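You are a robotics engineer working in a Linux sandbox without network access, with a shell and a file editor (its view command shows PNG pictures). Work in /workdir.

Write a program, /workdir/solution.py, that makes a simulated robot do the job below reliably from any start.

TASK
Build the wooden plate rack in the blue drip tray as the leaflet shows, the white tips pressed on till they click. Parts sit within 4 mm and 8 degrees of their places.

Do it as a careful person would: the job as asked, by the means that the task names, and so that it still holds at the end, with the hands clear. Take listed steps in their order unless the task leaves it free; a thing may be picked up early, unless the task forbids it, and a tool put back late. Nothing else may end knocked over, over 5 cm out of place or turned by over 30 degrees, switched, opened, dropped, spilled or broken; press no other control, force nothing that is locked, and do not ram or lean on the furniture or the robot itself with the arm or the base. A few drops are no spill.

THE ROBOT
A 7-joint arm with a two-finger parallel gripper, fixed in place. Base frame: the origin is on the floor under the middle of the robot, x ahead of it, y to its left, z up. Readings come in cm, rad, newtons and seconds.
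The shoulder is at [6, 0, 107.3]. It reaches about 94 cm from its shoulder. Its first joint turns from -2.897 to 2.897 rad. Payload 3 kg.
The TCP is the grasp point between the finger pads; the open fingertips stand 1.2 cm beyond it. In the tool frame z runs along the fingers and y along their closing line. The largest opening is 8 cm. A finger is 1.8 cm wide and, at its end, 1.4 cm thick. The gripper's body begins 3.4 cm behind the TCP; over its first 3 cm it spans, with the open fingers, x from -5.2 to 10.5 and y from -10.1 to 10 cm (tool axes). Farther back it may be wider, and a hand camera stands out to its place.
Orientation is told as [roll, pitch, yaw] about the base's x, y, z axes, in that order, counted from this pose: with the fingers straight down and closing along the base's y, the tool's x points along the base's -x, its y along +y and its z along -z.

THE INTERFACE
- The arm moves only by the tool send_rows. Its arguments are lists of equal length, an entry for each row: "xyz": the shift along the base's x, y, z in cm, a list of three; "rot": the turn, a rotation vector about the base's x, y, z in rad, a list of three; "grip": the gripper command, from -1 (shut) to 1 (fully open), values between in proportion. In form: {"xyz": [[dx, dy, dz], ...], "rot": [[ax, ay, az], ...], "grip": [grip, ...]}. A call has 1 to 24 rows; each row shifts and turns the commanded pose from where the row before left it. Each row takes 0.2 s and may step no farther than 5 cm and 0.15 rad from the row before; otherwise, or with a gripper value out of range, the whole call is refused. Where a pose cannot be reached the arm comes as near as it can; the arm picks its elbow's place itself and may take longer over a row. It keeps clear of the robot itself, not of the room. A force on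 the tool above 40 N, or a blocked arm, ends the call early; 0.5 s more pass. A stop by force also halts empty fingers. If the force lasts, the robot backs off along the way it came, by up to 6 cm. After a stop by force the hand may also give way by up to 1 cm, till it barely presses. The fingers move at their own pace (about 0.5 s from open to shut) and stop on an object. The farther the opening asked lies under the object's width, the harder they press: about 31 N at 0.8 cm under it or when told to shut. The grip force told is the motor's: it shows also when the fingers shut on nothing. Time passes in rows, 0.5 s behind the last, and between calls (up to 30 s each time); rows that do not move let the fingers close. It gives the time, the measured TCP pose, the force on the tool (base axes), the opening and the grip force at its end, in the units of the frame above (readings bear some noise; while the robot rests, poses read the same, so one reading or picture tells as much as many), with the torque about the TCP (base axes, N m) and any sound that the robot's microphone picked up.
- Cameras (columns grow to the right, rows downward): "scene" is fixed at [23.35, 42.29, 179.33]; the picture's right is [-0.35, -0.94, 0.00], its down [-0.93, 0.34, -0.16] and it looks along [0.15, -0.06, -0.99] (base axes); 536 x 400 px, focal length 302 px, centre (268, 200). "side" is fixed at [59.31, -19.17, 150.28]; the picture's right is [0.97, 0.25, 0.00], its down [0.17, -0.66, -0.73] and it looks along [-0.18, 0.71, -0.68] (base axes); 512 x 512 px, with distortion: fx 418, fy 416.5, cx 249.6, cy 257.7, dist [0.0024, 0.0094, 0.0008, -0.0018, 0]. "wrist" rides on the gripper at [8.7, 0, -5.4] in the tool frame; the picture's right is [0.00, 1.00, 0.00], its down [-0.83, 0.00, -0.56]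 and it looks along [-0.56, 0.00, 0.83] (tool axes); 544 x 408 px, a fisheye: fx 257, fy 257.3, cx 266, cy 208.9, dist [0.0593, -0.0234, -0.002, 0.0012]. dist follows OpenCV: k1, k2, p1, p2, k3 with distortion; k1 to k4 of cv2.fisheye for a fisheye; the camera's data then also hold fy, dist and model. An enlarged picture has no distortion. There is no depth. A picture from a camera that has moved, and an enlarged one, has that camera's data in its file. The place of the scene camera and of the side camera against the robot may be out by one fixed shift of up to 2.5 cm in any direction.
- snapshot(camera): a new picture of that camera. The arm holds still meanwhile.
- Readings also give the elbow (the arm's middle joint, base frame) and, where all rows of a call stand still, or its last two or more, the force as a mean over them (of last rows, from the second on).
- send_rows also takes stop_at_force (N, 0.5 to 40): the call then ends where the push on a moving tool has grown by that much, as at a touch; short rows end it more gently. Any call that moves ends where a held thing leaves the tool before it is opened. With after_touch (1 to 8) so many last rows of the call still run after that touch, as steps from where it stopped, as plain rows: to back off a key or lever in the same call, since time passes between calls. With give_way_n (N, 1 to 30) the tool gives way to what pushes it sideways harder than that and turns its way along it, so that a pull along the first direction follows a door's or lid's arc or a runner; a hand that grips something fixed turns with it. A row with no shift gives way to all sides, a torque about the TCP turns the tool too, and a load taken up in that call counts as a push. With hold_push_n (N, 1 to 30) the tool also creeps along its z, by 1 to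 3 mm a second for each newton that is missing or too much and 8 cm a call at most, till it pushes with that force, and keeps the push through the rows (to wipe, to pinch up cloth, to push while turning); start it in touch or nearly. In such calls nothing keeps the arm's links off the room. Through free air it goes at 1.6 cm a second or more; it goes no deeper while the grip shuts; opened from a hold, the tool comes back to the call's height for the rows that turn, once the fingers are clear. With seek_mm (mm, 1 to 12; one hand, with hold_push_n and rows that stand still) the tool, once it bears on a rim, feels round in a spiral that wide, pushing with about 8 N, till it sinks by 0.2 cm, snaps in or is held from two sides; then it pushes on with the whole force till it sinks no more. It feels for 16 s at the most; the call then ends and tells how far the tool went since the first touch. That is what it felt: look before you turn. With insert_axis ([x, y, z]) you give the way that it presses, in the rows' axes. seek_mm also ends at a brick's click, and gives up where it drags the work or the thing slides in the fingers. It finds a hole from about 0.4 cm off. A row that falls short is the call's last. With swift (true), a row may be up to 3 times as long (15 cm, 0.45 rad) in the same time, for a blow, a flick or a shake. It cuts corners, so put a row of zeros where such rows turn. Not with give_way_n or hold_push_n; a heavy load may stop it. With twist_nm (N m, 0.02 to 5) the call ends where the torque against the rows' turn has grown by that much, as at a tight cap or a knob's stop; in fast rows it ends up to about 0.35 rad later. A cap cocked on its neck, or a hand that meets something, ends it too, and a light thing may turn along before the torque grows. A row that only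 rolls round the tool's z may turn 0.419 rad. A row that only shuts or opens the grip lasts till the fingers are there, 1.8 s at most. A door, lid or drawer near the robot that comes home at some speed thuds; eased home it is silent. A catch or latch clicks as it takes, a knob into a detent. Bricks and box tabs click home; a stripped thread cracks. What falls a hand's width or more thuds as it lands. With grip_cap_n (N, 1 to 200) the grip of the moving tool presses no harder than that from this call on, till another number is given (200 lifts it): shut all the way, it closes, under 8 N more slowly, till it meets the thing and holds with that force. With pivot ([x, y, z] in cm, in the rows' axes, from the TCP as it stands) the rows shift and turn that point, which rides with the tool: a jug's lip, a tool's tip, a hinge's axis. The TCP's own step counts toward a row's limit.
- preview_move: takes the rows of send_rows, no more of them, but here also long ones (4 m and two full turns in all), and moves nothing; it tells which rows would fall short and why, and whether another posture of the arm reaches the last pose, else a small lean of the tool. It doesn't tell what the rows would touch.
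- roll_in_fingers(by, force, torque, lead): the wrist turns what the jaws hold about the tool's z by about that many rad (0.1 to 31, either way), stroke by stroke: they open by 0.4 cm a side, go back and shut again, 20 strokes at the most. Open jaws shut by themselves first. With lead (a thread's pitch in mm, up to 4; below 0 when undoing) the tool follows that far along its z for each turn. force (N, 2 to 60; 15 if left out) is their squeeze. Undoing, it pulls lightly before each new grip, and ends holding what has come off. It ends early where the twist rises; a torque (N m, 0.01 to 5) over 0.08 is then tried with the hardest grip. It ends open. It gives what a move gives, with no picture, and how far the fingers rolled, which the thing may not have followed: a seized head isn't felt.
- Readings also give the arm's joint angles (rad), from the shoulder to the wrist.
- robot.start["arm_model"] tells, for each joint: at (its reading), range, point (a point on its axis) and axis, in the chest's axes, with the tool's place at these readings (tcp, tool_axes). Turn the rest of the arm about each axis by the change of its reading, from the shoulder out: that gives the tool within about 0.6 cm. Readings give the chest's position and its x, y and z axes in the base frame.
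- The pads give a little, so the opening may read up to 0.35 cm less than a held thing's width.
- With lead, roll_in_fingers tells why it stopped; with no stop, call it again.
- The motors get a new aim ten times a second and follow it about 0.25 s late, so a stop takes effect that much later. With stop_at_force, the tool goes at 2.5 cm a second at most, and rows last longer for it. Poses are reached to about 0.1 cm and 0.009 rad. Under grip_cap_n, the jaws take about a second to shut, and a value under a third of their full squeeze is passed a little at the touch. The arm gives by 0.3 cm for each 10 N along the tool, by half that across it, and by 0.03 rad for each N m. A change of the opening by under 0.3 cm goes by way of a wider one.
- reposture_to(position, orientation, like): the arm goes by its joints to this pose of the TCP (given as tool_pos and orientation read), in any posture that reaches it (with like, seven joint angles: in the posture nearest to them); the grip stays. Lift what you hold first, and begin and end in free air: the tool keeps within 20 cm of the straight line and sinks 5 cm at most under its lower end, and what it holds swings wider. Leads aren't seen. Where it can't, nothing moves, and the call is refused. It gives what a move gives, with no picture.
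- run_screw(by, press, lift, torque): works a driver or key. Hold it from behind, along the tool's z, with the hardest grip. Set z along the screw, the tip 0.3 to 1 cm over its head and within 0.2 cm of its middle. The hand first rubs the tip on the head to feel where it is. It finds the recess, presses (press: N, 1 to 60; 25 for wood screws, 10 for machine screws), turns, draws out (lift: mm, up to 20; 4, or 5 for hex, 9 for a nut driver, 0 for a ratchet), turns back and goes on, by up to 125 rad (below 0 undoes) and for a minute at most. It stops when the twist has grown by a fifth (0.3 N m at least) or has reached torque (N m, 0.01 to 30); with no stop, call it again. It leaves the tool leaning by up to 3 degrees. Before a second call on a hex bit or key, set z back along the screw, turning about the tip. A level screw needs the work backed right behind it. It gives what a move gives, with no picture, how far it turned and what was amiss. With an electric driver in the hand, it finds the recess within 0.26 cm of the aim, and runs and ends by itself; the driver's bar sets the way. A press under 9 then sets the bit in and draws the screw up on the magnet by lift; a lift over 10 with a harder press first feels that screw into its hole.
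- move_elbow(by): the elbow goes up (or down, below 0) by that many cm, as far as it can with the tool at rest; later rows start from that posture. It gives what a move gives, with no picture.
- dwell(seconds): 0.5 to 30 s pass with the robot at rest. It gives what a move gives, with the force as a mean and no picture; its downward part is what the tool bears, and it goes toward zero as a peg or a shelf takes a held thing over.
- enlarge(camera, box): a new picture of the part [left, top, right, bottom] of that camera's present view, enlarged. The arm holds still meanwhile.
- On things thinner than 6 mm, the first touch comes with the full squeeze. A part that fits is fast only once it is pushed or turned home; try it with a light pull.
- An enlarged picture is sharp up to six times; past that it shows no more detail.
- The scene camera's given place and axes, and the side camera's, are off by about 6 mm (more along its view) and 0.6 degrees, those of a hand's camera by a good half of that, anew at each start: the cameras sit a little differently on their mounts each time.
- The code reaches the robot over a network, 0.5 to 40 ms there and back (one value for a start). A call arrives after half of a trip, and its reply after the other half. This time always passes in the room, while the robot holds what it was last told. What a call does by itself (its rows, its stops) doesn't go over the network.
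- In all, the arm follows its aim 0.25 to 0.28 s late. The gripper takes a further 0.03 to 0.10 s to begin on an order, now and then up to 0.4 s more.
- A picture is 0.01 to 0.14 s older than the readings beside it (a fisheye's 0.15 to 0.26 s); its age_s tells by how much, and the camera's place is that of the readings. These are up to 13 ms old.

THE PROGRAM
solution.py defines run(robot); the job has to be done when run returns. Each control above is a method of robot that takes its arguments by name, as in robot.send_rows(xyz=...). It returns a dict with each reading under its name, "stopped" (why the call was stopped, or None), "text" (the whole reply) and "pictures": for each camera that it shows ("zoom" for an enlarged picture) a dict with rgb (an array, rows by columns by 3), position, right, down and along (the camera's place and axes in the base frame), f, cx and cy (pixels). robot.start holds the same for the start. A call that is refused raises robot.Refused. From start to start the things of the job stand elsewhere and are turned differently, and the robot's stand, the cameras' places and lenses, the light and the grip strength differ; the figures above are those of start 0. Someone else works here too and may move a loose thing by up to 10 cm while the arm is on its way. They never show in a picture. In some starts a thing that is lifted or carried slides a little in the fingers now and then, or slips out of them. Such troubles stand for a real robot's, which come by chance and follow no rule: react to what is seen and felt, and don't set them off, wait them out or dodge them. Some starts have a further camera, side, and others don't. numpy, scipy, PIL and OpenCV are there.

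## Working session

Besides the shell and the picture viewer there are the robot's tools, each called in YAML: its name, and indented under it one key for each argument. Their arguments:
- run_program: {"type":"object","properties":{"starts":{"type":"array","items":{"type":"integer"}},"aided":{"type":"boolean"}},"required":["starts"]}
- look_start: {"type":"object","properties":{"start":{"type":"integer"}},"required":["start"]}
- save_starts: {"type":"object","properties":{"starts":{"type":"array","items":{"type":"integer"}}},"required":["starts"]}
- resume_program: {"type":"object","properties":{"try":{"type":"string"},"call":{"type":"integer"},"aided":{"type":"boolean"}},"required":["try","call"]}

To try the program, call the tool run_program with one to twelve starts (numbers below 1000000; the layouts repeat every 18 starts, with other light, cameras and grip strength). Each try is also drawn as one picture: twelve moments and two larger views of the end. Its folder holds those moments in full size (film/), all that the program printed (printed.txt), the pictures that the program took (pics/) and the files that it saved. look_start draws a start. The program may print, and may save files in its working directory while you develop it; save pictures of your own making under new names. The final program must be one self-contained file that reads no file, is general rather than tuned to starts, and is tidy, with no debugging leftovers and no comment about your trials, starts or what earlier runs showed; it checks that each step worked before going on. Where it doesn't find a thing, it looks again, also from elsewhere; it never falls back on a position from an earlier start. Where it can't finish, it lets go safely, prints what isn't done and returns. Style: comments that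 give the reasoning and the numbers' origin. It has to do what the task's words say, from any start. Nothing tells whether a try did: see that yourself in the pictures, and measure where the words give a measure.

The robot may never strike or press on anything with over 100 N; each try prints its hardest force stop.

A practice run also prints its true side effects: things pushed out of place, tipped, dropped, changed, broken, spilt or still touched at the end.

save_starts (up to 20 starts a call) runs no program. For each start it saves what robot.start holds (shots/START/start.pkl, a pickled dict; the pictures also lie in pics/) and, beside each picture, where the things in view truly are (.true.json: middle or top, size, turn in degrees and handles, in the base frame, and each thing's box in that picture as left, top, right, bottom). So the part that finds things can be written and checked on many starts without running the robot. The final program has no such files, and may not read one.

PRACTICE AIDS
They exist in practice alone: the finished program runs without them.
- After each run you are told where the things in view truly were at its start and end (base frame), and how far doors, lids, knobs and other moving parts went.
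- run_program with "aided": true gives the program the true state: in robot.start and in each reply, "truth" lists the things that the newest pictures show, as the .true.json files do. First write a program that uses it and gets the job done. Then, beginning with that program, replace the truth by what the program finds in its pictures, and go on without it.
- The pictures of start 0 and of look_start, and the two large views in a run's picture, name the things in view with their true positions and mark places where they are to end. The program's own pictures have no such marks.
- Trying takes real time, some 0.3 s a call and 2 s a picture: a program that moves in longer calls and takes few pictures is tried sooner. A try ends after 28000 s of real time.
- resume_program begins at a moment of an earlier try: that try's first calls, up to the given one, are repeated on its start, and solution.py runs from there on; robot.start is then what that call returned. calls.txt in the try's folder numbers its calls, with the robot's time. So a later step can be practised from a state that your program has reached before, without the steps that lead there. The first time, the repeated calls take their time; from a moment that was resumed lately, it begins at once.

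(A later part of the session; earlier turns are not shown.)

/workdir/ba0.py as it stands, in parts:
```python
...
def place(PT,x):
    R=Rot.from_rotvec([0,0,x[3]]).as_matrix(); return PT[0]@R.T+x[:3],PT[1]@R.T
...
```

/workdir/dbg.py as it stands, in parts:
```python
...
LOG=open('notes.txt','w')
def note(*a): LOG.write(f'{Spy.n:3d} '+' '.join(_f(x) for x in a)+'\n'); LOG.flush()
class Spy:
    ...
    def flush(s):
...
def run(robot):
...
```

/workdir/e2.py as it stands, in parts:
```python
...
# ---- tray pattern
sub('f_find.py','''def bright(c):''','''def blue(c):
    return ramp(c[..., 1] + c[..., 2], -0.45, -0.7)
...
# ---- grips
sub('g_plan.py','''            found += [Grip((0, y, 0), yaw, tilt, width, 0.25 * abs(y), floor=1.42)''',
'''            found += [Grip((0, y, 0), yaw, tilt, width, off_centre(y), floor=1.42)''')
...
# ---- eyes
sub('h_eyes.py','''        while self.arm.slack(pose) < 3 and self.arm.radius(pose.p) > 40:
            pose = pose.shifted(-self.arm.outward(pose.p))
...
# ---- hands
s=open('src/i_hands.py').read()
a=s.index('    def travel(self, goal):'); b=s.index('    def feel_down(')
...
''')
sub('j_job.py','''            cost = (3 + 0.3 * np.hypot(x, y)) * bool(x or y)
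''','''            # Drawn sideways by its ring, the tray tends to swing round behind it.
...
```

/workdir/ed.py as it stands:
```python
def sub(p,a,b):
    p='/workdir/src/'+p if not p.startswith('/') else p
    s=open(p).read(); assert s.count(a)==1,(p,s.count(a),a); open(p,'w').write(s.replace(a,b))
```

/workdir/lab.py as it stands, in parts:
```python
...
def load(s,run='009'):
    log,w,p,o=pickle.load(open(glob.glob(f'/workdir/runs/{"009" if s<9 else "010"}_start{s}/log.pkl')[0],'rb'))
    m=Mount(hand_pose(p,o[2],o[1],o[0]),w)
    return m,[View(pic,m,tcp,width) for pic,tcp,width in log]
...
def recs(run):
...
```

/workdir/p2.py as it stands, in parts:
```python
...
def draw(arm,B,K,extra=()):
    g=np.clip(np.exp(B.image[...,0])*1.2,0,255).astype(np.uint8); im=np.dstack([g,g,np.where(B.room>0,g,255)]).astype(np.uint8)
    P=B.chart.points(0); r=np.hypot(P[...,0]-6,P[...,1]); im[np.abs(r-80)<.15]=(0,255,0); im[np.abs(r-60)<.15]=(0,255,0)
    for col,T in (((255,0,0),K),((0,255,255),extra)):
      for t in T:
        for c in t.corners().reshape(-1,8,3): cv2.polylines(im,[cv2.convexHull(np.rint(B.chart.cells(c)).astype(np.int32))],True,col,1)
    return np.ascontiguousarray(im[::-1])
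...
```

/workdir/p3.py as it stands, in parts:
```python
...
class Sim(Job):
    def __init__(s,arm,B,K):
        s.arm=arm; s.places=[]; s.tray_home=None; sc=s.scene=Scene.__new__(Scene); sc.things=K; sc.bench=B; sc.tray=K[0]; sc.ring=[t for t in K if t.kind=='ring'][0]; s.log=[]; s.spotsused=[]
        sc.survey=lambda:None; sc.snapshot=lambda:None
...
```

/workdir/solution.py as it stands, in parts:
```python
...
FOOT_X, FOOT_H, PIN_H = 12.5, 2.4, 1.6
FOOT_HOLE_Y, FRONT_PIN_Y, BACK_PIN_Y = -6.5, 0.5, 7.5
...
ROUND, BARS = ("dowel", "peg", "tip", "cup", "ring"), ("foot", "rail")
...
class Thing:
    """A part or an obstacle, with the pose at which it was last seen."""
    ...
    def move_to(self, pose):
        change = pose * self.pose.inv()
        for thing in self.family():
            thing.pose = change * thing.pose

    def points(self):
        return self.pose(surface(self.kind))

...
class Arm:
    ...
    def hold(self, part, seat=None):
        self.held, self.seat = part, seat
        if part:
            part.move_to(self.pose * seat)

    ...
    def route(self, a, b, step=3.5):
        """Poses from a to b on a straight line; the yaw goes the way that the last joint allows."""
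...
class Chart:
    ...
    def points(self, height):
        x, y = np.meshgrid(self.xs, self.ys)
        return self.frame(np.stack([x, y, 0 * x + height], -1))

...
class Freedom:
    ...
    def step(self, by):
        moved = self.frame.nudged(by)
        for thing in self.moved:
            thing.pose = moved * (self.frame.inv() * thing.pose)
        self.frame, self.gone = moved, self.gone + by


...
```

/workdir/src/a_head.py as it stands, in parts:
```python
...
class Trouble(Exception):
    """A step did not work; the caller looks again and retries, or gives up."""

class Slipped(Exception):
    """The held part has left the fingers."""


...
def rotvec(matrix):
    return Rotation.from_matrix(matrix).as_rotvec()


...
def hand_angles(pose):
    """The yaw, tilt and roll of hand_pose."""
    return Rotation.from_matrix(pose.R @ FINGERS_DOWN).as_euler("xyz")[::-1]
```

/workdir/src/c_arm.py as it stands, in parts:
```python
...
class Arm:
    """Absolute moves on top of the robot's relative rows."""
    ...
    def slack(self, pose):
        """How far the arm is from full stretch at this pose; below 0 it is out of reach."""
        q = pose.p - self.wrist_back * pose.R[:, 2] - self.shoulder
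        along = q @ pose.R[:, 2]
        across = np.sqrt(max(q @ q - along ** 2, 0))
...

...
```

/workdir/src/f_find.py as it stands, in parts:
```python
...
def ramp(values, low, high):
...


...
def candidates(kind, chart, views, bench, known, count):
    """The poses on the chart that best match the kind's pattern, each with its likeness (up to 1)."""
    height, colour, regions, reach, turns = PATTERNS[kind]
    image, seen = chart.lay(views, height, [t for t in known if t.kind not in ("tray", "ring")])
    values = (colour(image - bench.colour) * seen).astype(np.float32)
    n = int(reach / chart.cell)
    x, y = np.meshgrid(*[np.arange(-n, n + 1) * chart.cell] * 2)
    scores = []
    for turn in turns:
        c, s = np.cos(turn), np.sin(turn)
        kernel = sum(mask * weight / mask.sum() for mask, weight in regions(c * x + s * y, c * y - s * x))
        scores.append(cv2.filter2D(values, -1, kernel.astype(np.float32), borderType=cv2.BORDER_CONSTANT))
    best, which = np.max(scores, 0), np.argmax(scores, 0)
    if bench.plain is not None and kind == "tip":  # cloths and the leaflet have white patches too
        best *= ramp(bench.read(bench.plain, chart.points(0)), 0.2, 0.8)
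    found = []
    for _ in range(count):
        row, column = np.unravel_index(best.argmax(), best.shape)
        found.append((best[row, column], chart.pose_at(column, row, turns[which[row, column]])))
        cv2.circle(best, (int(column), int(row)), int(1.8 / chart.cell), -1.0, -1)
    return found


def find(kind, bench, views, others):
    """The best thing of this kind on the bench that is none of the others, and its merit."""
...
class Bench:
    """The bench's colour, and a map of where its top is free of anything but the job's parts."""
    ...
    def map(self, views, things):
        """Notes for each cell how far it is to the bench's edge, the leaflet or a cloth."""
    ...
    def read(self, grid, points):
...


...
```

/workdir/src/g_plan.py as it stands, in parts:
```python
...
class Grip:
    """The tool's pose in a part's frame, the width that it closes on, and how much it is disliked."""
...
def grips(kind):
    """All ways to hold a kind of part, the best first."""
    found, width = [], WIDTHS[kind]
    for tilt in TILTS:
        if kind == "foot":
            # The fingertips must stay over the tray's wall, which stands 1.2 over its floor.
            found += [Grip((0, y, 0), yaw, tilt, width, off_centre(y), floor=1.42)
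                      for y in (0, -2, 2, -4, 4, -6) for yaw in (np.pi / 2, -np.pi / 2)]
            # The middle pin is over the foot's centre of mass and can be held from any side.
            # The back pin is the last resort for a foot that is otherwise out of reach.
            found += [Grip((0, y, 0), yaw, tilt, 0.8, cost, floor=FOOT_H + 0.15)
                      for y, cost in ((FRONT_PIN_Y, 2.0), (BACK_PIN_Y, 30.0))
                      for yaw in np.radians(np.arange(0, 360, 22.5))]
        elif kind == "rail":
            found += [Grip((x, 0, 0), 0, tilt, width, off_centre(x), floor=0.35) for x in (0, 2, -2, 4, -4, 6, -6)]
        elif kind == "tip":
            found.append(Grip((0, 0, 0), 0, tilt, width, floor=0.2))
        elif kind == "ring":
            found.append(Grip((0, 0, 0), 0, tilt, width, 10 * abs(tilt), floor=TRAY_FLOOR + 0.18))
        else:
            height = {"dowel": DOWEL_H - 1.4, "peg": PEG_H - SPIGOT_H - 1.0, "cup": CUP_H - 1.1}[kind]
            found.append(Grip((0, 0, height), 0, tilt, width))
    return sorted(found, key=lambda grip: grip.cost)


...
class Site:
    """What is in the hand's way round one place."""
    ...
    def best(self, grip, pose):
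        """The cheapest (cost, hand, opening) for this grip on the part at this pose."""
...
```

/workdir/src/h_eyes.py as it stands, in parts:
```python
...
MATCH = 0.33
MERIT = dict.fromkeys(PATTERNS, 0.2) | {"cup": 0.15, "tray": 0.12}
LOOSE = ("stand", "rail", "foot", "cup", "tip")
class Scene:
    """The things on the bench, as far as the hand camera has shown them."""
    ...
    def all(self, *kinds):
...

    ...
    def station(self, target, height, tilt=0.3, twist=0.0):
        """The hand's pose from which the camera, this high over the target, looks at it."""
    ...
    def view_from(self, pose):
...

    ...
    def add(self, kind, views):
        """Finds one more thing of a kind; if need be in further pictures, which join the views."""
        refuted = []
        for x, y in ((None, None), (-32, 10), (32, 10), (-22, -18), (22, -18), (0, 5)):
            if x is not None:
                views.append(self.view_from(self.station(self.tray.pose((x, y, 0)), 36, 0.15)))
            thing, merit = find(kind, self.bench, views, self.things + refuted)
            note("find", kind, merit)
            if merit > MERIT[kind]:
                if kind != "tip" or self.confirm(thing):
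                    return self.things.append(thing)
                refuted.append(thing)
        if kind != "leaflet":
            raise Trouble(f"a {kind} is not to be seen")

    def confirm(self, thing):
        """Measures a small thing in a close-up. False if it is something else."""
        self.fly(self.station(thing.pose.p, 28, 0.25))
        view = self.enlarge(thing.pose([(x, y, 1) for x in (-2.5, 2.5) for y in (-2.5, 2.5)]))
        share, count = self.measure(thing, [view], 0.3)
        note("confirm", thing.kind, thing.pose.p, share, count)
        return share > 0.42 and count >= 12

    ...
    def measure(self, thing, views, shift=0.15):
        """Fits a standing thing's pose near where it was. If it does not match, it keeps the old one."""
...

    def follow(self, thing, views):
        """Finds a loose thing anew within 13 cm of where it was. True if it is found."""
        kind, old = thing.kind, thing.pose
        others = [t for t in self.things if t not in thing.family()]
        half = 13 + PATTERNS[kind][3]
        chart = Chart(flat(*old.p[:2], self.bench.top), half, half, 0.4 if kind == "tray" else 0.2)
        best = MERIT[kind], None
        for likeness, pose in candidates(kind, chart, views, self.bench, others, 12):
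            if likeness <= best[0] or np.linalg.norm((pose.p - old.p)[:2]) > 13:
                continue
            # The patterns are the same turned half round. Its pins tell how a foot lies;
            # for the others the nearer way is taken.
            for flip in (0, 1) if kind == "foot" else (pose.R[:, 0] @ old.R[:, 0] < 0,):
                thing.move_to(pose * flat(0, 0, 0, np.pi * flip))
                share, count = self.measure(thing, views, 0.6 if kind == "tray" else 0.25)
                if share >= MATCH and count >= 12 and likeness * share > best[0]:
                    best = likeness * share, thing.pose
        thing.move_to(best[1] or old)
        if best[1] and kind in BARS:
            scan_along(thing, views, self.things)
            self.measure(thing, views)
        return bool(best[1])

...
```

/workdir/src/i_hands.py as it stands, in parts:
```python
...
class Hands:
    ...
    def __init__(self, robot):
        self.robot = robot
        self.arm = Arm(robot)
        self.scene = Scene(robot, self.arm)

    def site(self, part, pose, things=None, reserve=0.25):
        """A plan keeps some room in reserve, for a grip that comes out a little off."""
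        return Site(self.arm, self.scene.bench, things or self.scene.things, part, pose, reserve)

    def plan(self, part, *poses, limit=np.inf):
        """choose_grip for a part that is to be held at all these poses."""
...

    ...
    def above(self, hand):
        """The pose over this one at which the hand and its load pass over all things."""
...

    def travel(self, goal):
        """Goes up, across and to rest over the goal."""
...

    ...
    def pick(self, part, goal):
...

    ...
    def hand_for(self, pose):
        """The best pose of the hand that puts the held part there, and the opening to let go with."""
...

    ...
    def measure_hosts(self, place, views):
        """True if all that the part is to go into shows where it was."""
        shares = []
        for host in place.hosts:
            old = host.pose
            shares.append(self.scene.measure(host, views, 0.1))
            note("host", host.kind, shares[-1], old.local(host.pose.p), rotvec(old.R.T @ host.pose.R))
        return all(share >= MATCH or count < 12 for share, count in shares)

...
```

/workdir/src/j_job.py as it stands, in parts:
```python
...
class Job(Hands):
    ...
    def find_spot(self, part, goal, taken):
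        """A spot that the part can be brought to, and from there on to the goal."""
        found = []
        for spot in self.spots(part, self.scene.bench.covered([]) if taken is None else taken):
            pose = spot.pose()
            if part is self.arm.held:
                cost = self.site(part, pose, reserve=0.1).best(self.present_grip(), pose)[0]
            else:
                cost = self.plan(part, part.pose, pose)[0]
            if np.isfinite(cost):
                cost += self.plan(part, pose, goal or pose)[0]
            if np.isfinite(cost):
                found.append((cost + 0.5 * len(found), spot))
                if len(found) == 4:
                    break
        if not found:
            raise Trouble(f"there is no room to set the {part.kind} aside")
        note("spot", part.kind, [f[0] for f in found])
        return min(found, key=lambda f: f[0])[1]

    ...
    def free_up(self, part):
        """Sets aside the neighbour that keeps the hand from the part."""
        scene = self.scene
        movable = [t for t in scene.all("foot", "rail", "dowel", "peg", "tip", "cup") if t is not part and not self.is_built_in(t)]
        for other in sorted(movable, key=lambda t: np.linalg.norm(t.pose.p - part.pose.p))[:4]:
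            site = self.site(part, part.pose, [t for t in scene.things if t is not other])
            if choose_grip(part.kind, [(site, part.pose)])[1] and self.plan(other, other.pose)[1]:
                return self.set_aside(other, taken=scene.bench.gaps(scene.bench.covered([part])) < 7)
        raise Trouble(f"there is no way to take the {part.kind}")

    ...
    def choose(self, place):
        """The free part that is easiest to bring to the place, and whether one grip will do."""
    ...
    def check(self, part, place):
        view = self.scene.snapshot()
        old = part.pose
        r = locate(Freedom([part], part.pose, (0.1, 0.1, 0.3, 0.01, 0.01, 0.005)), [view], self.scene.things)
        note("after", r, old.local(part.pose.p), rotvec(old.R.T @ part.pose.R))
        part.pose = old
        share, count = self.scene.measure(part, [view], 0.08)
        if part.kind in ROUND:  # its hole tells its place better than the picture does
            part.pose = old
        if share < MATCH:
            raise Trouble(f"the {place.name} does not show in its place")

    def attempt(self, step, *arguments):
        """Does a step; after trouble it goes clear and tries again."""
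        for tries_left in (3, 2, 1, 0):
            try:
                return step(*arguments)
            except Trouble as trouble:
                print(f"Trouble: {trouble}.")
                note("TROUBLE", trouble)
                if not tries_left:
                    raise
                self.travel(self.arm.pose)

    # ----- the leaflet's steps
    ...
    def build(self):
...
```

```bash
cd /workdir; cat p2.py | head -30; cat > t12.py <<'EOF'
from p3 import *
def state(run,n):
    R=recs(run); ns=list(R); V=[]
    for k in ns:
        if R[k][0].picture.get('model')!='fisheye': break
        V.append(R[k][0]); V[-1].mount=R[n][0].mount
    K=R[n][1]; B=Bench(K[0],V); B.map(V,R[[k for k in ns if k>26][0]][1])
    class Rb: start=pickle.load(open(f'shots/{int(run.split("start")[1])%18}/start.pkl','rb'))
    return Sim(Arm(Rb),B,K)
if __name__=='__main__':
    J=state('016_start6',48); f=[t for t in J.scene.all('foot') if not t.home][0]
    for res in (0.25,0.1,0.0):
        site=J.site(f,f.pose,reserve=res); o=[]
        for g in grips('foot'):
            c,h,op=site.best(g,f.pose)
            if h is not None: o.append('%s %s c%.1f sl%.1f'%(g.pose.p.round(1),hand_angles(g.pose)[:2].round(2),c,J.arm.slack(h)))
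        print(res,len(o),*o[:8],sep='\n  ')
    cv2.imwrite('/tmp/m.png',draw(J.arm,J.scene.bench,J.scene.things,[]))
EOF
OMP_NUM_THREADS=1 python3 t12.py
```

```text
from p1 import *
def full(s):
    arm,B,K=world(s)
    try: d=pickle.load(open(f'/tmp/B{s}.pkl','rb'))
    except Exception:
        m,V,tray=calibrated(s); W=V[:3]+V[3::2][:1]; b=Bench(tray,W); b.map(W,[t for t in K if t.kind!='ring'])
        d=(b.chart.frame.p,b.chart.frame.R,b.room,b.plain,b.colour,b.chart.lay(W,0)[0]); pickle.dump(d,open(f'/tmp/B{s}.pkl','wb'))
    B=Bench.__new__(Bench); B.top=K[0].pose.p[2]; B.chart=Chart(Pose(d[0],d[1]),58,33,.25); B.room,B.plain,B.colour,B.image=d[2:]
    return arm,B,K
def draw(arm,B,K,extra=()):
    g=np.clip(np.exp(B.image[...,0])*1.2,0,255).astype(np.uint8); im=np.dstack([g,g,np.where(B.room>0,g,255)]).astype(np.uint8)
    P=B.chart.points(0); r=np.hypot(P[...,0]-6,P[...,1]); im[np.abs(r-80)<.15]=(0,255,0); im[np.abs(r-60)<.15]=(0,255,0)
    for col,T in (((255,0,0),K),((0,255,255),extra)):
      for t in T:
        for c in t.corners().reshape(-1,8,3): cv2.polylines(im,[cv2.convexHull(np.rint(B.chart.cells(c)).astype(np.int32))],True,col,1)
    return np.ascontiguousarray(im[::-1])
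if __name__=='__main__':
    ims=[]
    for s in (0,4,6,8,10,11,12,16,13):
        im=draw(*full(s)); cv2.putText(im,str(s),(5,20),0,.7,(0,0,0),2); ims.append(im)
    mont(ims,'pics/a.png',3)
0.25
  0
0.1
  3
  [0.  7.5 3.9] [0.39 0.25] c3.2 sl1.3
  [0.  7.5 3.9] [0.79 0.25] c2.9 sl2.2
  [0.  7.5 4. ] [-0.79 -0.5 ] c2.3 sl0.6
0.0
  7
  [0.  7.5 3.9] [0.39 0.25] c3.2 sl1.3
  [0.  7.5 3.9] [0.79 0.25] c2.9 sl2.2
  [0.  7.5 3.9] [-1.96 -0.25] c2.4 sl2.5
  [0.  7.5 4. ] [2.36 0.5 ] c2.4 sl0.6
  [0.  7.5 4. ] [-0.79 -0.5 ] c2.3 sl0.6
  [0.  7.5 4. ] [2.36 0.62] c2.7 sl0.9
  [0.  7.5 4. ] [2.36 0.75] c3.5 sl1.0Traceback (most recent call last):
  File "/workdir/t12.py", line 18, in <module>
    cv2.imwrite('/tmp/m.png',draw(J.arm,J.scene.bench,J.scene.things,[]))
                             ~~~~^^^^^^^^^^^^^^^^^^^^^^^^^^^^^^^^^^^^^^^
  File "/workdir/p2.py", line 11, in draw
    g=np.clip(np.exp(B.image[...,0])*1.2,0,255).astype(np.uint8); im=np.dstack([g,g,np.where(B.room>0,g,255)]).astype(np.uint8)
                     ^^^^^^^
AttributeError: 'Bench' object has no attribute 'image'
```

View /tmp/m.png

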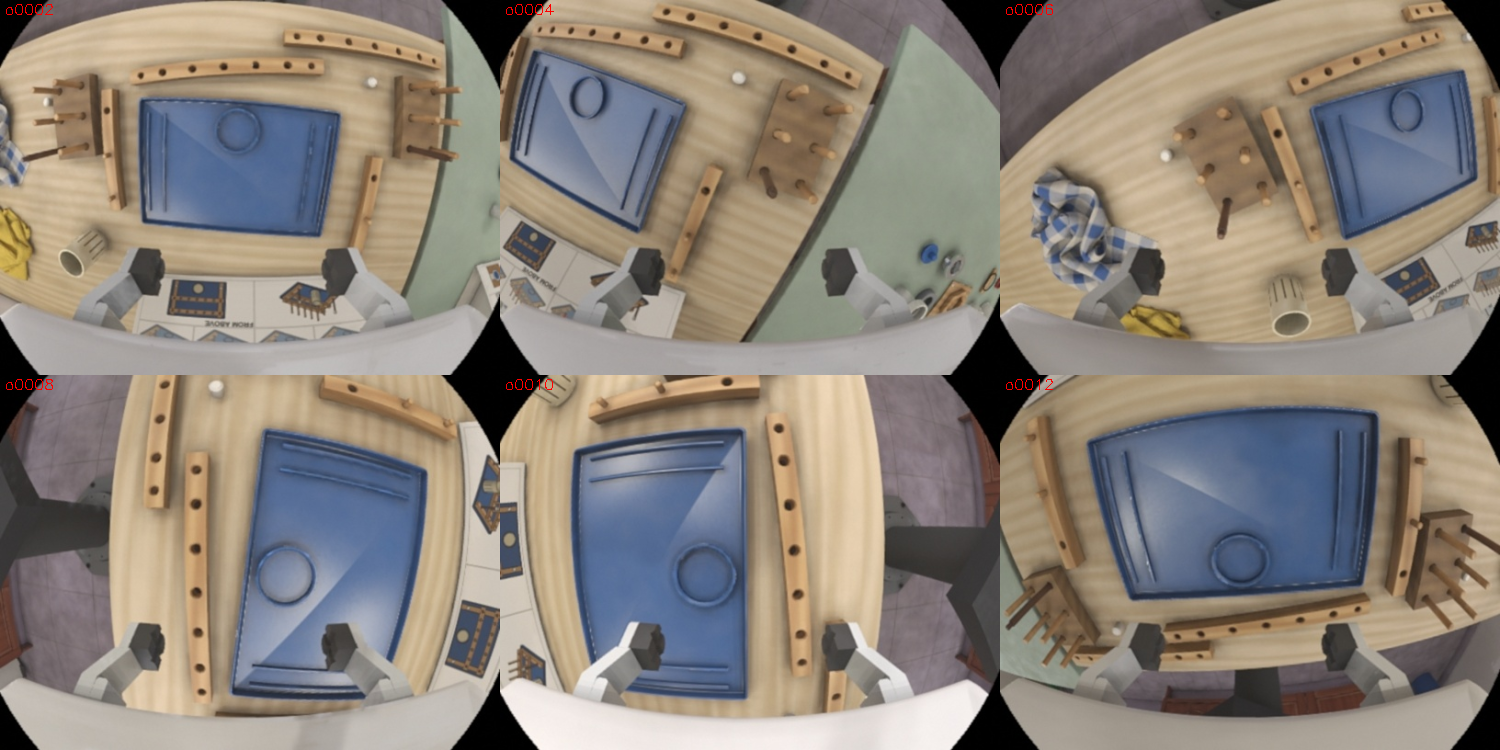

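```bash
cd /workdir; cat > st.py <<'EOF'
import re,sys,glob
for d in sorted(sum([glob.glob(f'runs/{p}_start*') for p in sys.argv[1:]],[])):
    out=[]; name=''; first=True; stuck=0; n=0
    for l in open(d+'/notes.txt'):
        if '=====' in l: name=' '.join(l.split()[2:-1]).replace(' of the ','').replace(' rail','' if 'dowel' in l else ' rail').replace('dowel ','d'); first=True; n+=1
        if ' seat ' in l:
            H=re.findall(r'\((-?[\d.]+) \[(\S+) (\S+) (\S+)\] (\S+?)\)',l)
            k=max(range(len(H)),key=lambda i:float(H[i][0]))
            if k or float(H[k][0])<.45: out.append(f'{name}{"" if first else "*"}:h{k} {H[k][0]} x{H[k][1]} z{H[k][3]} r{H[k][4]}')
            first=False
        if 'down 14' in l: stuck+=1
        if 'TROUBLE' in l or 'SLIPPED' in l or 'thud' in l or 'stopped:' in l: out.append(name+'!'+l.strip()[:70].replace('TROUBLE ',''))
    print(d[5:],n,'stuck',stuck,'|',' | '.join(out[:9]))
EOF
python3 st.py 014 015 016 | cut -c1-620
```

```text
014_start13 19 stuck 0 | front rail!58 the hand touched something on its way to the rail | left tip:h2 0.63 x0.22 z-0.10 r0.03
014_start15 19 stuck 0 | back rail:h1 0.76 x0.045 z0.36 r0.00 | left peg:h1 0.73 x-0.21 z0.30 r-0.01 | right tip:h2 0.63 x0.29 z-0.22 r0.01 | cup:h1 0.53 x-0.063 z0.20 r-0.00Traceback (most recent call last):
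  File "/workdir/st.py", line 8, in <module>
    k=max(range(len(H)),key=lambda i:float(H[i][0]))
ValueError: max() iterable argument is empty
```

```bash
cd /workdir; sed -i 's/            k=max(range/            if not H: continue\n            k=max(range/' st.py; python3 st.py 015 016 | cut -c1-520
```

```text
015_start10 19 stuck 3 | front rail!79 the hand touched something on its way to the rail
015_start12 19 stuck 6 | 
015_start15 3 stuck 0 | front rail!64 the hand touched something on its way to the rail | front rail!86 the front rail does not show in its place | front rail!96 the tray is not to be seen | front rail!106 the tray is not to be seen
015_start3 19 stuck 9 | right foot:h0 0.29 x0.11 z0.13 r0.00 | right foot*:h1 0.28 x-0.068 z0.83 r-0.01 | right foot*:h1 0.26 x-0.037 z0.80 r-0.00 | d3back:h1 0.85 x0.040 z-0.041 r0.00 | cup:h1 0.77 x-0.15 z0.21 r0.00
015_start6 1 stuck 0 | left foot!38 the tray is not to be seen | left foot:h2 0.59 x0.79 z0.47 r0.14 | left foot!65 the tray is not to be seen | left foot!68    stopped: stopped in row 10: the held thing left the tool; the co | left foot!68 SLIPPED foot [61.97 41.98 89.64] rque: [0.03, -0.02, -0.02]
015_start8 4 stuck 1 | left foot*:h1 0.67 x-0.018 z-0.13 r-0.01 | back rail!104 the tray is not to be seen | back rail!111 the hand touched something on its way to the rail | back rail!119 the hand touched something on its way to the rail | back rail!125 the hand touched something on its way to the rail
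016_start15 19 stuck 6 | d2front*:h1 0.71 x0.19 z0.36 r0.01 | d5front*:h1 0.77 x-0.009 z0.30 r-0.00 | cup!450    stopped: stopped in row 7: the held thing left the tool; the co | cup!450 SLIPPED cup [73.95 43.17 89.94] 0.0]
016_start18 16 stuck 16 | right peg!399 the right peg did not go in | right peg*:h2 0.67 x0.74 z-0.18 r0.07 | right peg!426 the peg did not go in | right peg*:h2 0.63 x0.88 z-0.14 r0.10 | right peg!456 the peg did not go in | right peg!487 the peg did not go in
016_start19 19 stuck 4 | d2front:h1 0.77 x0.14 z0.27 r0.01
016_start20 16 stuck 17 | right peg!385 the right peg did not go in | right peg!416 the peg did not go in | right peg*:h2 0.62 x0.74 z-0.35 r0.10 | right peg!444 the peg did not go in | right peg*:h2 0.65 x0.67 z-0.38 r0.08 | right peg*:h2 0.71 x0.81 z-0.61 r0.11 | right peg!512 the right peg did not go in
016_start23 16 stuck 11 | right peg*:h1 0.57 x0.069 z-0.41 r0.00 | right peg*:h1 0.70 x0.17 z-0.55 r0.01 | right peg!396 the right peg did not go in | right peg*:h2 0.86 x0.24 z-0.032 r0.04 | right peg*:h2 0.65 x0.26 z-0.27 r0.05 | right peg*:h2 0.74 x0.57 z-0.28 r0.03 | right peg!448 the right peg did not go in | right peg*:h2 0.73 x0.22 z0.049 r0.11 | right peg!481    stopped: stopped in row 11: the held thing left the tool; the c
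016_start25 18 stuck 2 | front rail!73 the rail is no longer where it was | d1back:h1 0.80 x0.065 z0.41 r0.01 | right tip!418 the right tip does not show in its place | right tip!444 the tip does not stay in sight | right tip!470 the tip does not stay in sight | right tip!496 the tip does not stay in sight
016_start27 0 stuck 0 | 
016_start6 2 stuck 0 | right foot!48 there is no room to set the peg aside | right foot!49 there is no room to set the peg aside | right foot!50 there is no room to set the peg aside | right foot!51 there is no room to set the peg aside
016_start8 0 stuck 0 | 
```

```bash
cd /workdir; cat > e3.py <<'EOF'
from ed import sub
sub('h_eyes.py','''    def follow(self''','''    def measure_well(self, thing, views):
        """measure, with a wider search too: a narrow one can lock on a shadow beside an edge."""
        near, pose = self.measure(thing, views, 0.1), thing.pose
        wide = self.measure(thing, views, 0.28)
        if wide[0] > near[0] + 0.05 and wide[1] >= 30:
            return wide
        thing.move_to(pose)
        return near

    def follow(self''')
sub('i_hands.py','''            shares.append(self.scene.measure(host, views, 0.1))''','''            shares.append(self.scene.measure_well(host, views))''')
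sub('j_job.py','''        share, count = self.scene.measure(part, [view], 0.08)''','''        share, count = self.scene.measure_well(part, [view])''')
sub('h_eyes.py','''{"cup": 0.15, "tray": 0.12}''','''{"cup": 0.15, "tray": 0.12, "tip": 0.1}''')
sub('h_eyes.py','''            thing, merit = find(kind, self.bench, views, self.things + refuted)
            note("find", kind, merit)
            if merit > MERIT[kind]:
                if kind''','''            for _ in range(3):
                thing, merit = find(kind, self.bench, views, self.things + refuted)
                note("find", kind, merit)
                if merit < MERIT[kind]:
                    break
                if kind''')
sub('h_eyes.py','return share > 0.42 and count >= 12','return share > 0.48 and count >= 12')
sub('f_find.py','''        best *= ramp(bench.read(bench.plain, chart.points(0)), 0.2, 0.8)''','''        best *= ramp(bench.read(bench.plain, chart.points(0)), 0.1, 0.7)''')
sub('g_plan.py','''            found += [Grip((0, y, 0), yaw, tilt, 0.8, cost, floor=FOOT_H + 0.15)
                      for y, cost in ((FRONT_PIN_Y, 2.0), (BACK_PIN_Y, 30.0))
                      for yaw in np.radians(np.arange(0, 360, 22.5))]''','''            # Closed along the foot, the pads keep that pin from tipping by their shape.
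            found += [Grip((0, y, 0), yaw, tilt, 0.8, cost, floor=FOOT_H + 0.15)
                      for yaw in np.radians(np.arange(0, 360, 15))
                      for y, cost in ((FRONT_PIN_Y, 2.0), (BACK_PIN_Y, 26 + 8 * abs(np.sin(yaw))))]''')
sub('i_hands.py','''        self.scene = Scene(robot, self.arm)

    def site(self, part, pose, things=None, reserve=0.25):
        """A plan keeps some room in reserve, for a grip that comes out a little off."""
        return Site(self.arm, self.scene.bench, things or self.scene.things, part, pose, reserve)
''','''        self.scene = Scene(robot, self.arm)
        self.reserve = 0.25  # the room that a plan keeps for a grip that comes out a little off

    def site(self, part, pose, things=None, reserve=None):
        reserve = self.reserve if reserve is None else reserve
        return Site(self.arm, self.scene.bench, things or self.scene.things, part, pose, reserve)
''')
sub('j_job.py','''        for tries_left in (3, 2, 1, 0):
            try:
                return step(*arguments)
            except Trouble as trouble:
                print(f"Trouble: {trouble}.")
                note("TROUBLE", trouble)
                if not tries_left:
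                    raise
                self.travel(self.arm.pose)
''','''        self.reserve = 0.25
        for tries_left in range(5, -1, -1):
            try:
                return step(*arguments)
            except Trouble as trouble:
                print(f"Trouble: {trouble}.")
                note("TROUBLE", trouble)
                if not tries_left:
                    raise
                if isinstance(trouble, Cramped):
                    self.reserve = 0.4 * self.reserve
                self.travel(self.arm.pose)
''')
sub('a_head.py','''class Slipped(''','''class Cramped(Trouble):
    """The hand has no room, or no reach, for a step."""


class Slipped(''')
sub('j_job.py','raise Trouble(f"there is no room','raise Cramped(f"there is no room')
sub('j_job.py','raise Trouble(f"there is no way','raise Cramped(f"there is no way')
sub('i_hands.py','raise Trouble(f"there is no way','raise Cramped(f"there is no way')
EOF
python3 e3.py; sed -i 's/s.arm=arm; s.places=\[\]/s.reserve=.25; s.arm=arm; s.places=[]/' p3.py
cat > drop.py <<'EOF'

def run(robot):
    spy=Spy(robot); job=Spy.job=Job(spy); arm,sc=job.arm,job.scene
    rng=np.random.default_rng(int(abs(robot.start['pictures']['wrist']['rgb'].sum())%100000))
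    real=job.bring; count=[0]
    def bring(place):
        if place.kind in BARS: return real(place)
        if place.kind=='dowel' and rng.random()<.3: return real(place)
        part,_=job.choose(place); goal=place.pose
        if not np.isfinite(job.plan(part,part.pose,goal())[0]): goal=lambda:part.pose
        job.pick(part,goal); hand=job.hand_for(goal())[0]
        poses=[arm.pose]
        for g in (job.above(arm.pose),job.above(arm.pose),job.above(hand)): poses+=arm.route(poses[-1],g)
        rows=[(b.p-a.p,rotvec(b.R@a.R.T)) for a,b in zip(poses,poses[1:])]
        k=int(rng.integers(2,min(len(rows),21)+1)); rows=(rows+[(np.zeros(3),np.zeros(3))]*3)[:k+2]
        grip=[-1.0]*k+[(arm.width+.7)/4-1]*2
        arm.opening=arm.width+.7
        arm.read(spy.send_rows(xyz=[[float(v) for v in r[0]] for r in rows],rot=[[float(v) for v in r[1]] for r in rows],grip=grip))
        note('DROP',part.kind,k,part.pose.p); at=np.array([*part.pose.p[:2],sc.bench.top]); arm.hold(None); sc.things.remove(part); arm.grip(8); job.travel(arm.pose)
        for tw in (0,1.5,-1.5): sc.view_from(sc.station(at,30,.35,tw))
        place.part=Thing(place.kind,place.pose())
    job.bring=bring
    job.return_tray=lambda:None
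    try: job.build()
    except Exception: traceback.print_exc(limit=-3,file=LOG); print(traceback.format_exc(limit=-1))
    spy.flush(); pickle.dump(Spy.truth,open('truth.pkl','wb')); pickle.dump(Spy.recs,open('recs.pkl','wb')); LOG.flush()
EOF
cat src/*.py dbg.py drop.py > solution.py
```

```text
(no output)
```

run_program:
  starts: [27,8,6]
  aided: true

```text
start 27: the program ran to its end; ended at 75 s after 24 calls; force stops 0; side effects: none; picture: runs/017_start27/film.png
truly, at the start (base frame, cm): blue drip tray middle [53.2, 47.9, 74.8], turned -48.0 degrees; rack foot middle [42.2, 68.2, 76.0], turned -47.0 degrees; rack rail middle [23.7, 48.0, 75.0], turned -42.0 degrees; pale dowel middle [19.1, 59.9, 78.8], turned -41.0 degrees; pale dowel middle [22.9, 56.6, 78.8], turned -41.0 degrees; pale dowel middle [22.4, 63.7, 78.8], turned -41.0 degrees; pale dowel middle [26.2, 60.4, 78.8], turned -41.0 degrees; pale dowel middle [25.7, 67.4, 78.8], turned -41.0 degrees; dark peg middle [29.4, 64.1, 80.5], turned -41.0 degrees; rack foot middle [65.3, 31.8, 76.0], turned -45.0 degrees; rack rail middle [43.8, 35.9, 75.0], turned -41.0 degrees; pale dowel middle [61.1, 20.4, 78.8], turned -41.0 degrees; pale dowel middle [64.9, 17.1, 78.8], turned -41.0 degrees; pale dowel middle [64.4, 24.2, 78.8], turned -41.0 degrees; pale dowel middle [68.2, 20.8, 78.8], turned -41.0 degrees; pale dowel middle [67.7, 27.9, 78.8], turned -41.0 degrees
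truly, at the end (base frame, cm): blue drip tray middle [53.2, 47.9, 74.8], turned -48.0 degrees; rack foot middle [42.2, 68.2, 76.0], turned -47.0 degrees; rack rail middle [23.7, 48.0, 75.0], turned -42.0 degrees; pale dowel middle [19.1, 59.9, 78.8], turned -41.0 degrees; pale dowel middle [22.9, 56.6, 78.8], turned -41.0 degrees; pale dowel middle [22.4, 63.7, 78.8], turned -41.0 degrees; pale dowel middle [26.2, 60.4, 78.8], turned -41.0 degrees; pale dowel middle [25.7, 67.4, 78.8], turned -41.0 degrees; dark peg middle [29.4, 64.1, 80.5], turned -41.0 degrees; rack foot middle [65.3, 31.8, 76.0], turned -45.0 degrees; rack rail middle [43.8, 35.9, 75.0], turned -41.0 degrees; pale dowel middle [61.1, 20.4, 78.8], turned -41.0 degrees; pale dowel middle [64.9, 17.1, 78.8], turned -41.0 degrees; pale dowel middle [64.4, 24.2, 78.8], turned -41.0 degrees; pale dowel middle [68.2, 20.8, 78.8], turned -41.0 degrees; pale dowel middle [67.7, 27.9, 78.8], turned -41.0 degrees
Traceback (most recent call last):
  File "solution.py", line 1215, in add
    raise Trouble(f"a {kind} is not to be seen")
<run_path>.Trouble: a foot is not to be seen

start 8: the program ran to its end; ended at 713 s after 378 calls; force stops 0; side effects: none; picture: runs/017_start8/film.png
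truly, at the start (base frame, cm): blue drip tray middle [52.3, 62.1, 74.8], turned -45.0 degrees; rack foot middle [39.3, 75.9, 76.0], turned -42.0 degrees; rack rail middle [34.2, 51.6, 75.0], turned -47.0 degrees; pale dowel middle [20.2, 77.3, 78.8], turned -69.0 degrees; pale dowel middle [22.0, 72.6, 78.8], turned -69.0 degrees; pale dowel middle [24.8, 79.1, 78.8], turned -69.0 degrees; pale dowel middle [26.6, 74.4, 78.8], turned -69.0 degrees; pale dowel middle [29.5, 80.9, 78.8], turned -69.0 degrees; dark peg middle [31.3, 76.2, 80.5], turned -69.0 degrees; rack foot middle [61.1, 44.0, 76.0], turned -49.0 degrees; rack rail middle [42.3, 50.4, 75.0], turned -46.0 degrees; pale dowel middle [56.0, 27.8, 78.8], turned -43.0 degrees; pale dowel middle [59.7, 24.5, 78.8], turned -43.0 degrees; pale dowel middle [59.4, 31.5, 78.8], turned -43.0 degrees; pale dowel middle [63.1, 28.1, 78.8], turned -43.0 degrees; pale dowel middle [62.8, 35.2, 78.8], turned -43.0 degrees
truly, at the end (base frame, cm): blue drip tray middle [48.3, 58.3, 74.8], turned -45.0 degrees; rack foot middle [57.1, 49.4, 76.4], turned -45.0 degrees; rack rail middle [53.5, 63.5, 77.8], turned -45.0 degrees; pale dowel middle [50.3, 66.6, 81.3], turned -60.0 degrees; pale dowel middle [21.0, 72.2, 77.1], turned -73.0 degrees; pale dowel middle [35.0, 73.7, 74.5], turned -75.0 degrees; pale dowel middle [42.0, 69.3, 77.3], turned 75.0 degrees; pale dowel middle [42.1, 64.8, 81.3], turned -89.0 degrees; dark peg middle [22.6, 64.2, 74.5], turned -168.0 degrees; rack foot middle [39.3, 67.0, 76.4], turned -45.0 degrees; rack rail middle [48.5, 58.5, 77.8], turned -45.0 degrees; pale dowel middle [59.2, 36.6, 74.5], turned -36.0 degrees; pale dowel middle [53.9, 39.0, 74.5], turned 148.0 degrees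; pale dowel middle [54.9, 58.5, 74.9], turned 43.0 degrees; pale dowel middle [61.9, 31.1, 80.8], turned -55.0 degrees; pale dowel middle [57.3, 49.0, 79.3], turned -139.0 degrees
Trouble: there is no way to take the dowel.
Trouble: there is no way to take the tip.
Trouble: there is no way to take the tip.
Trouble: there is no way to take the tip.
Trouble: there is no way to take the tip.
Trouble: there is no way to take the tip.
Trouble: there is no way to take the tip.
Traceback (most recent call last):
  File "solution.py", line 1412, in reach_for
    raise Cramped(f"there is no way to take the {part.kind}")
<run_path>.Cramped: there is no way to take the tip

start 6: the program ran to its end; ended at 86 s after 34 calls; force stops 0; side effects: none; picture: runs/017_start6/film.png
truly, at the start (base frame, cm): blue drip tray middle [55.2, 64.3, 74.8], turned -47.0 degrees; rack foot middle [37.9, 83.2, 76.0], turned -179.0 degrees; rack rail middle [40.0, 47.5, 75.0], turned -47.0 degrees; pale dowel middle [20.9, 66.5, 78.8], turned -37.0 degrees; pale dowel middle [24.9, 63.5, 78.8], turned -37.0 degrees; pale dowel middle [23.9, 70.5, 78.8], turned -37.0 degrees; pale dowel middle [27.9, 67.5, 78.8], turned -37.0 degrees; pale dowel middle [26.9, 74.5, 78.8], turned -37.0 degrees; dark peg middle [30.9, 71.4, 80.5], turned -37.0 degrees; rack foot middle [66.8, 47.7, 76.0], turned -45.0 degrees; rack rail middle [47.9, 47.1, 75.0], turned -41.0 degrees; pale dowel middle [58.1, 30.2, 78.8], turned -63.0 degrees; pale dowel middle [60.4, 25.7, 78.8], turned -63.0 degrees; pale dowel middle [62.5, 32.4, 78.8], turned -63.0 degrees; pale dowel middle [64.8, 28.0, 78.8], turned -63.0 degrees; pale dowel middle [67.0, 34.7, 78.8], turned -63.0 degrees
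truly, at the end (base frame, cm): blue drip tray middle [55.2, 64.3, 74.8], turned -47.0 degrees; rack foot middle [37.9, 83.2, 76.0], turned -179.0 degrees; rack rail middle [40.0, 47.5, 75.0], turned -47.0 degrees; pale dowel middle [20.9, 66.5, 78.8], turned -37.0 degrees; pale dowel middle [24.9, 63.5, 78.8], turned -37.0 degrees; pale dowel middle [23.9, 70.5, 78.8], turned -37.0 degrees; pale dowel middle [27.9, 67.5, 78.8], turned -37.0 degrees; pale dowel middle [26.9, 74.5, 78.8], turned -37.0 degrees; dark peg middle [30.9, 71.4, 80.5], turned -37.0 degrees; rack foot middle [66.8, 47.6, 76.0], turned -45.0 degrees; rack rail middle [47.9, 47.1, 75.0], turned -41.0 degrees; pale dowel middle [58.1, 30.2, 78.8], turned -63.0 degrees; pale dowel middle [60.4, 25.7, 78.8], turned -63.0 degrees; pale dowel middle [62.5, 32.4, 78.8], turned -63.0 degrees; pale dowel middle [64.8, 28.0, 78.8], turned -63.0 degrees; pale dowel middle [67.0, 34.7, 78.8], turned -63.0 degrees
Traceback (most recent call last):
  File "solution.py", line 411, in send
    raise Slipped(self.held)
<run_path>.Slipped: <<run_path>.Thing object at 0x7f6689e112d0>
```

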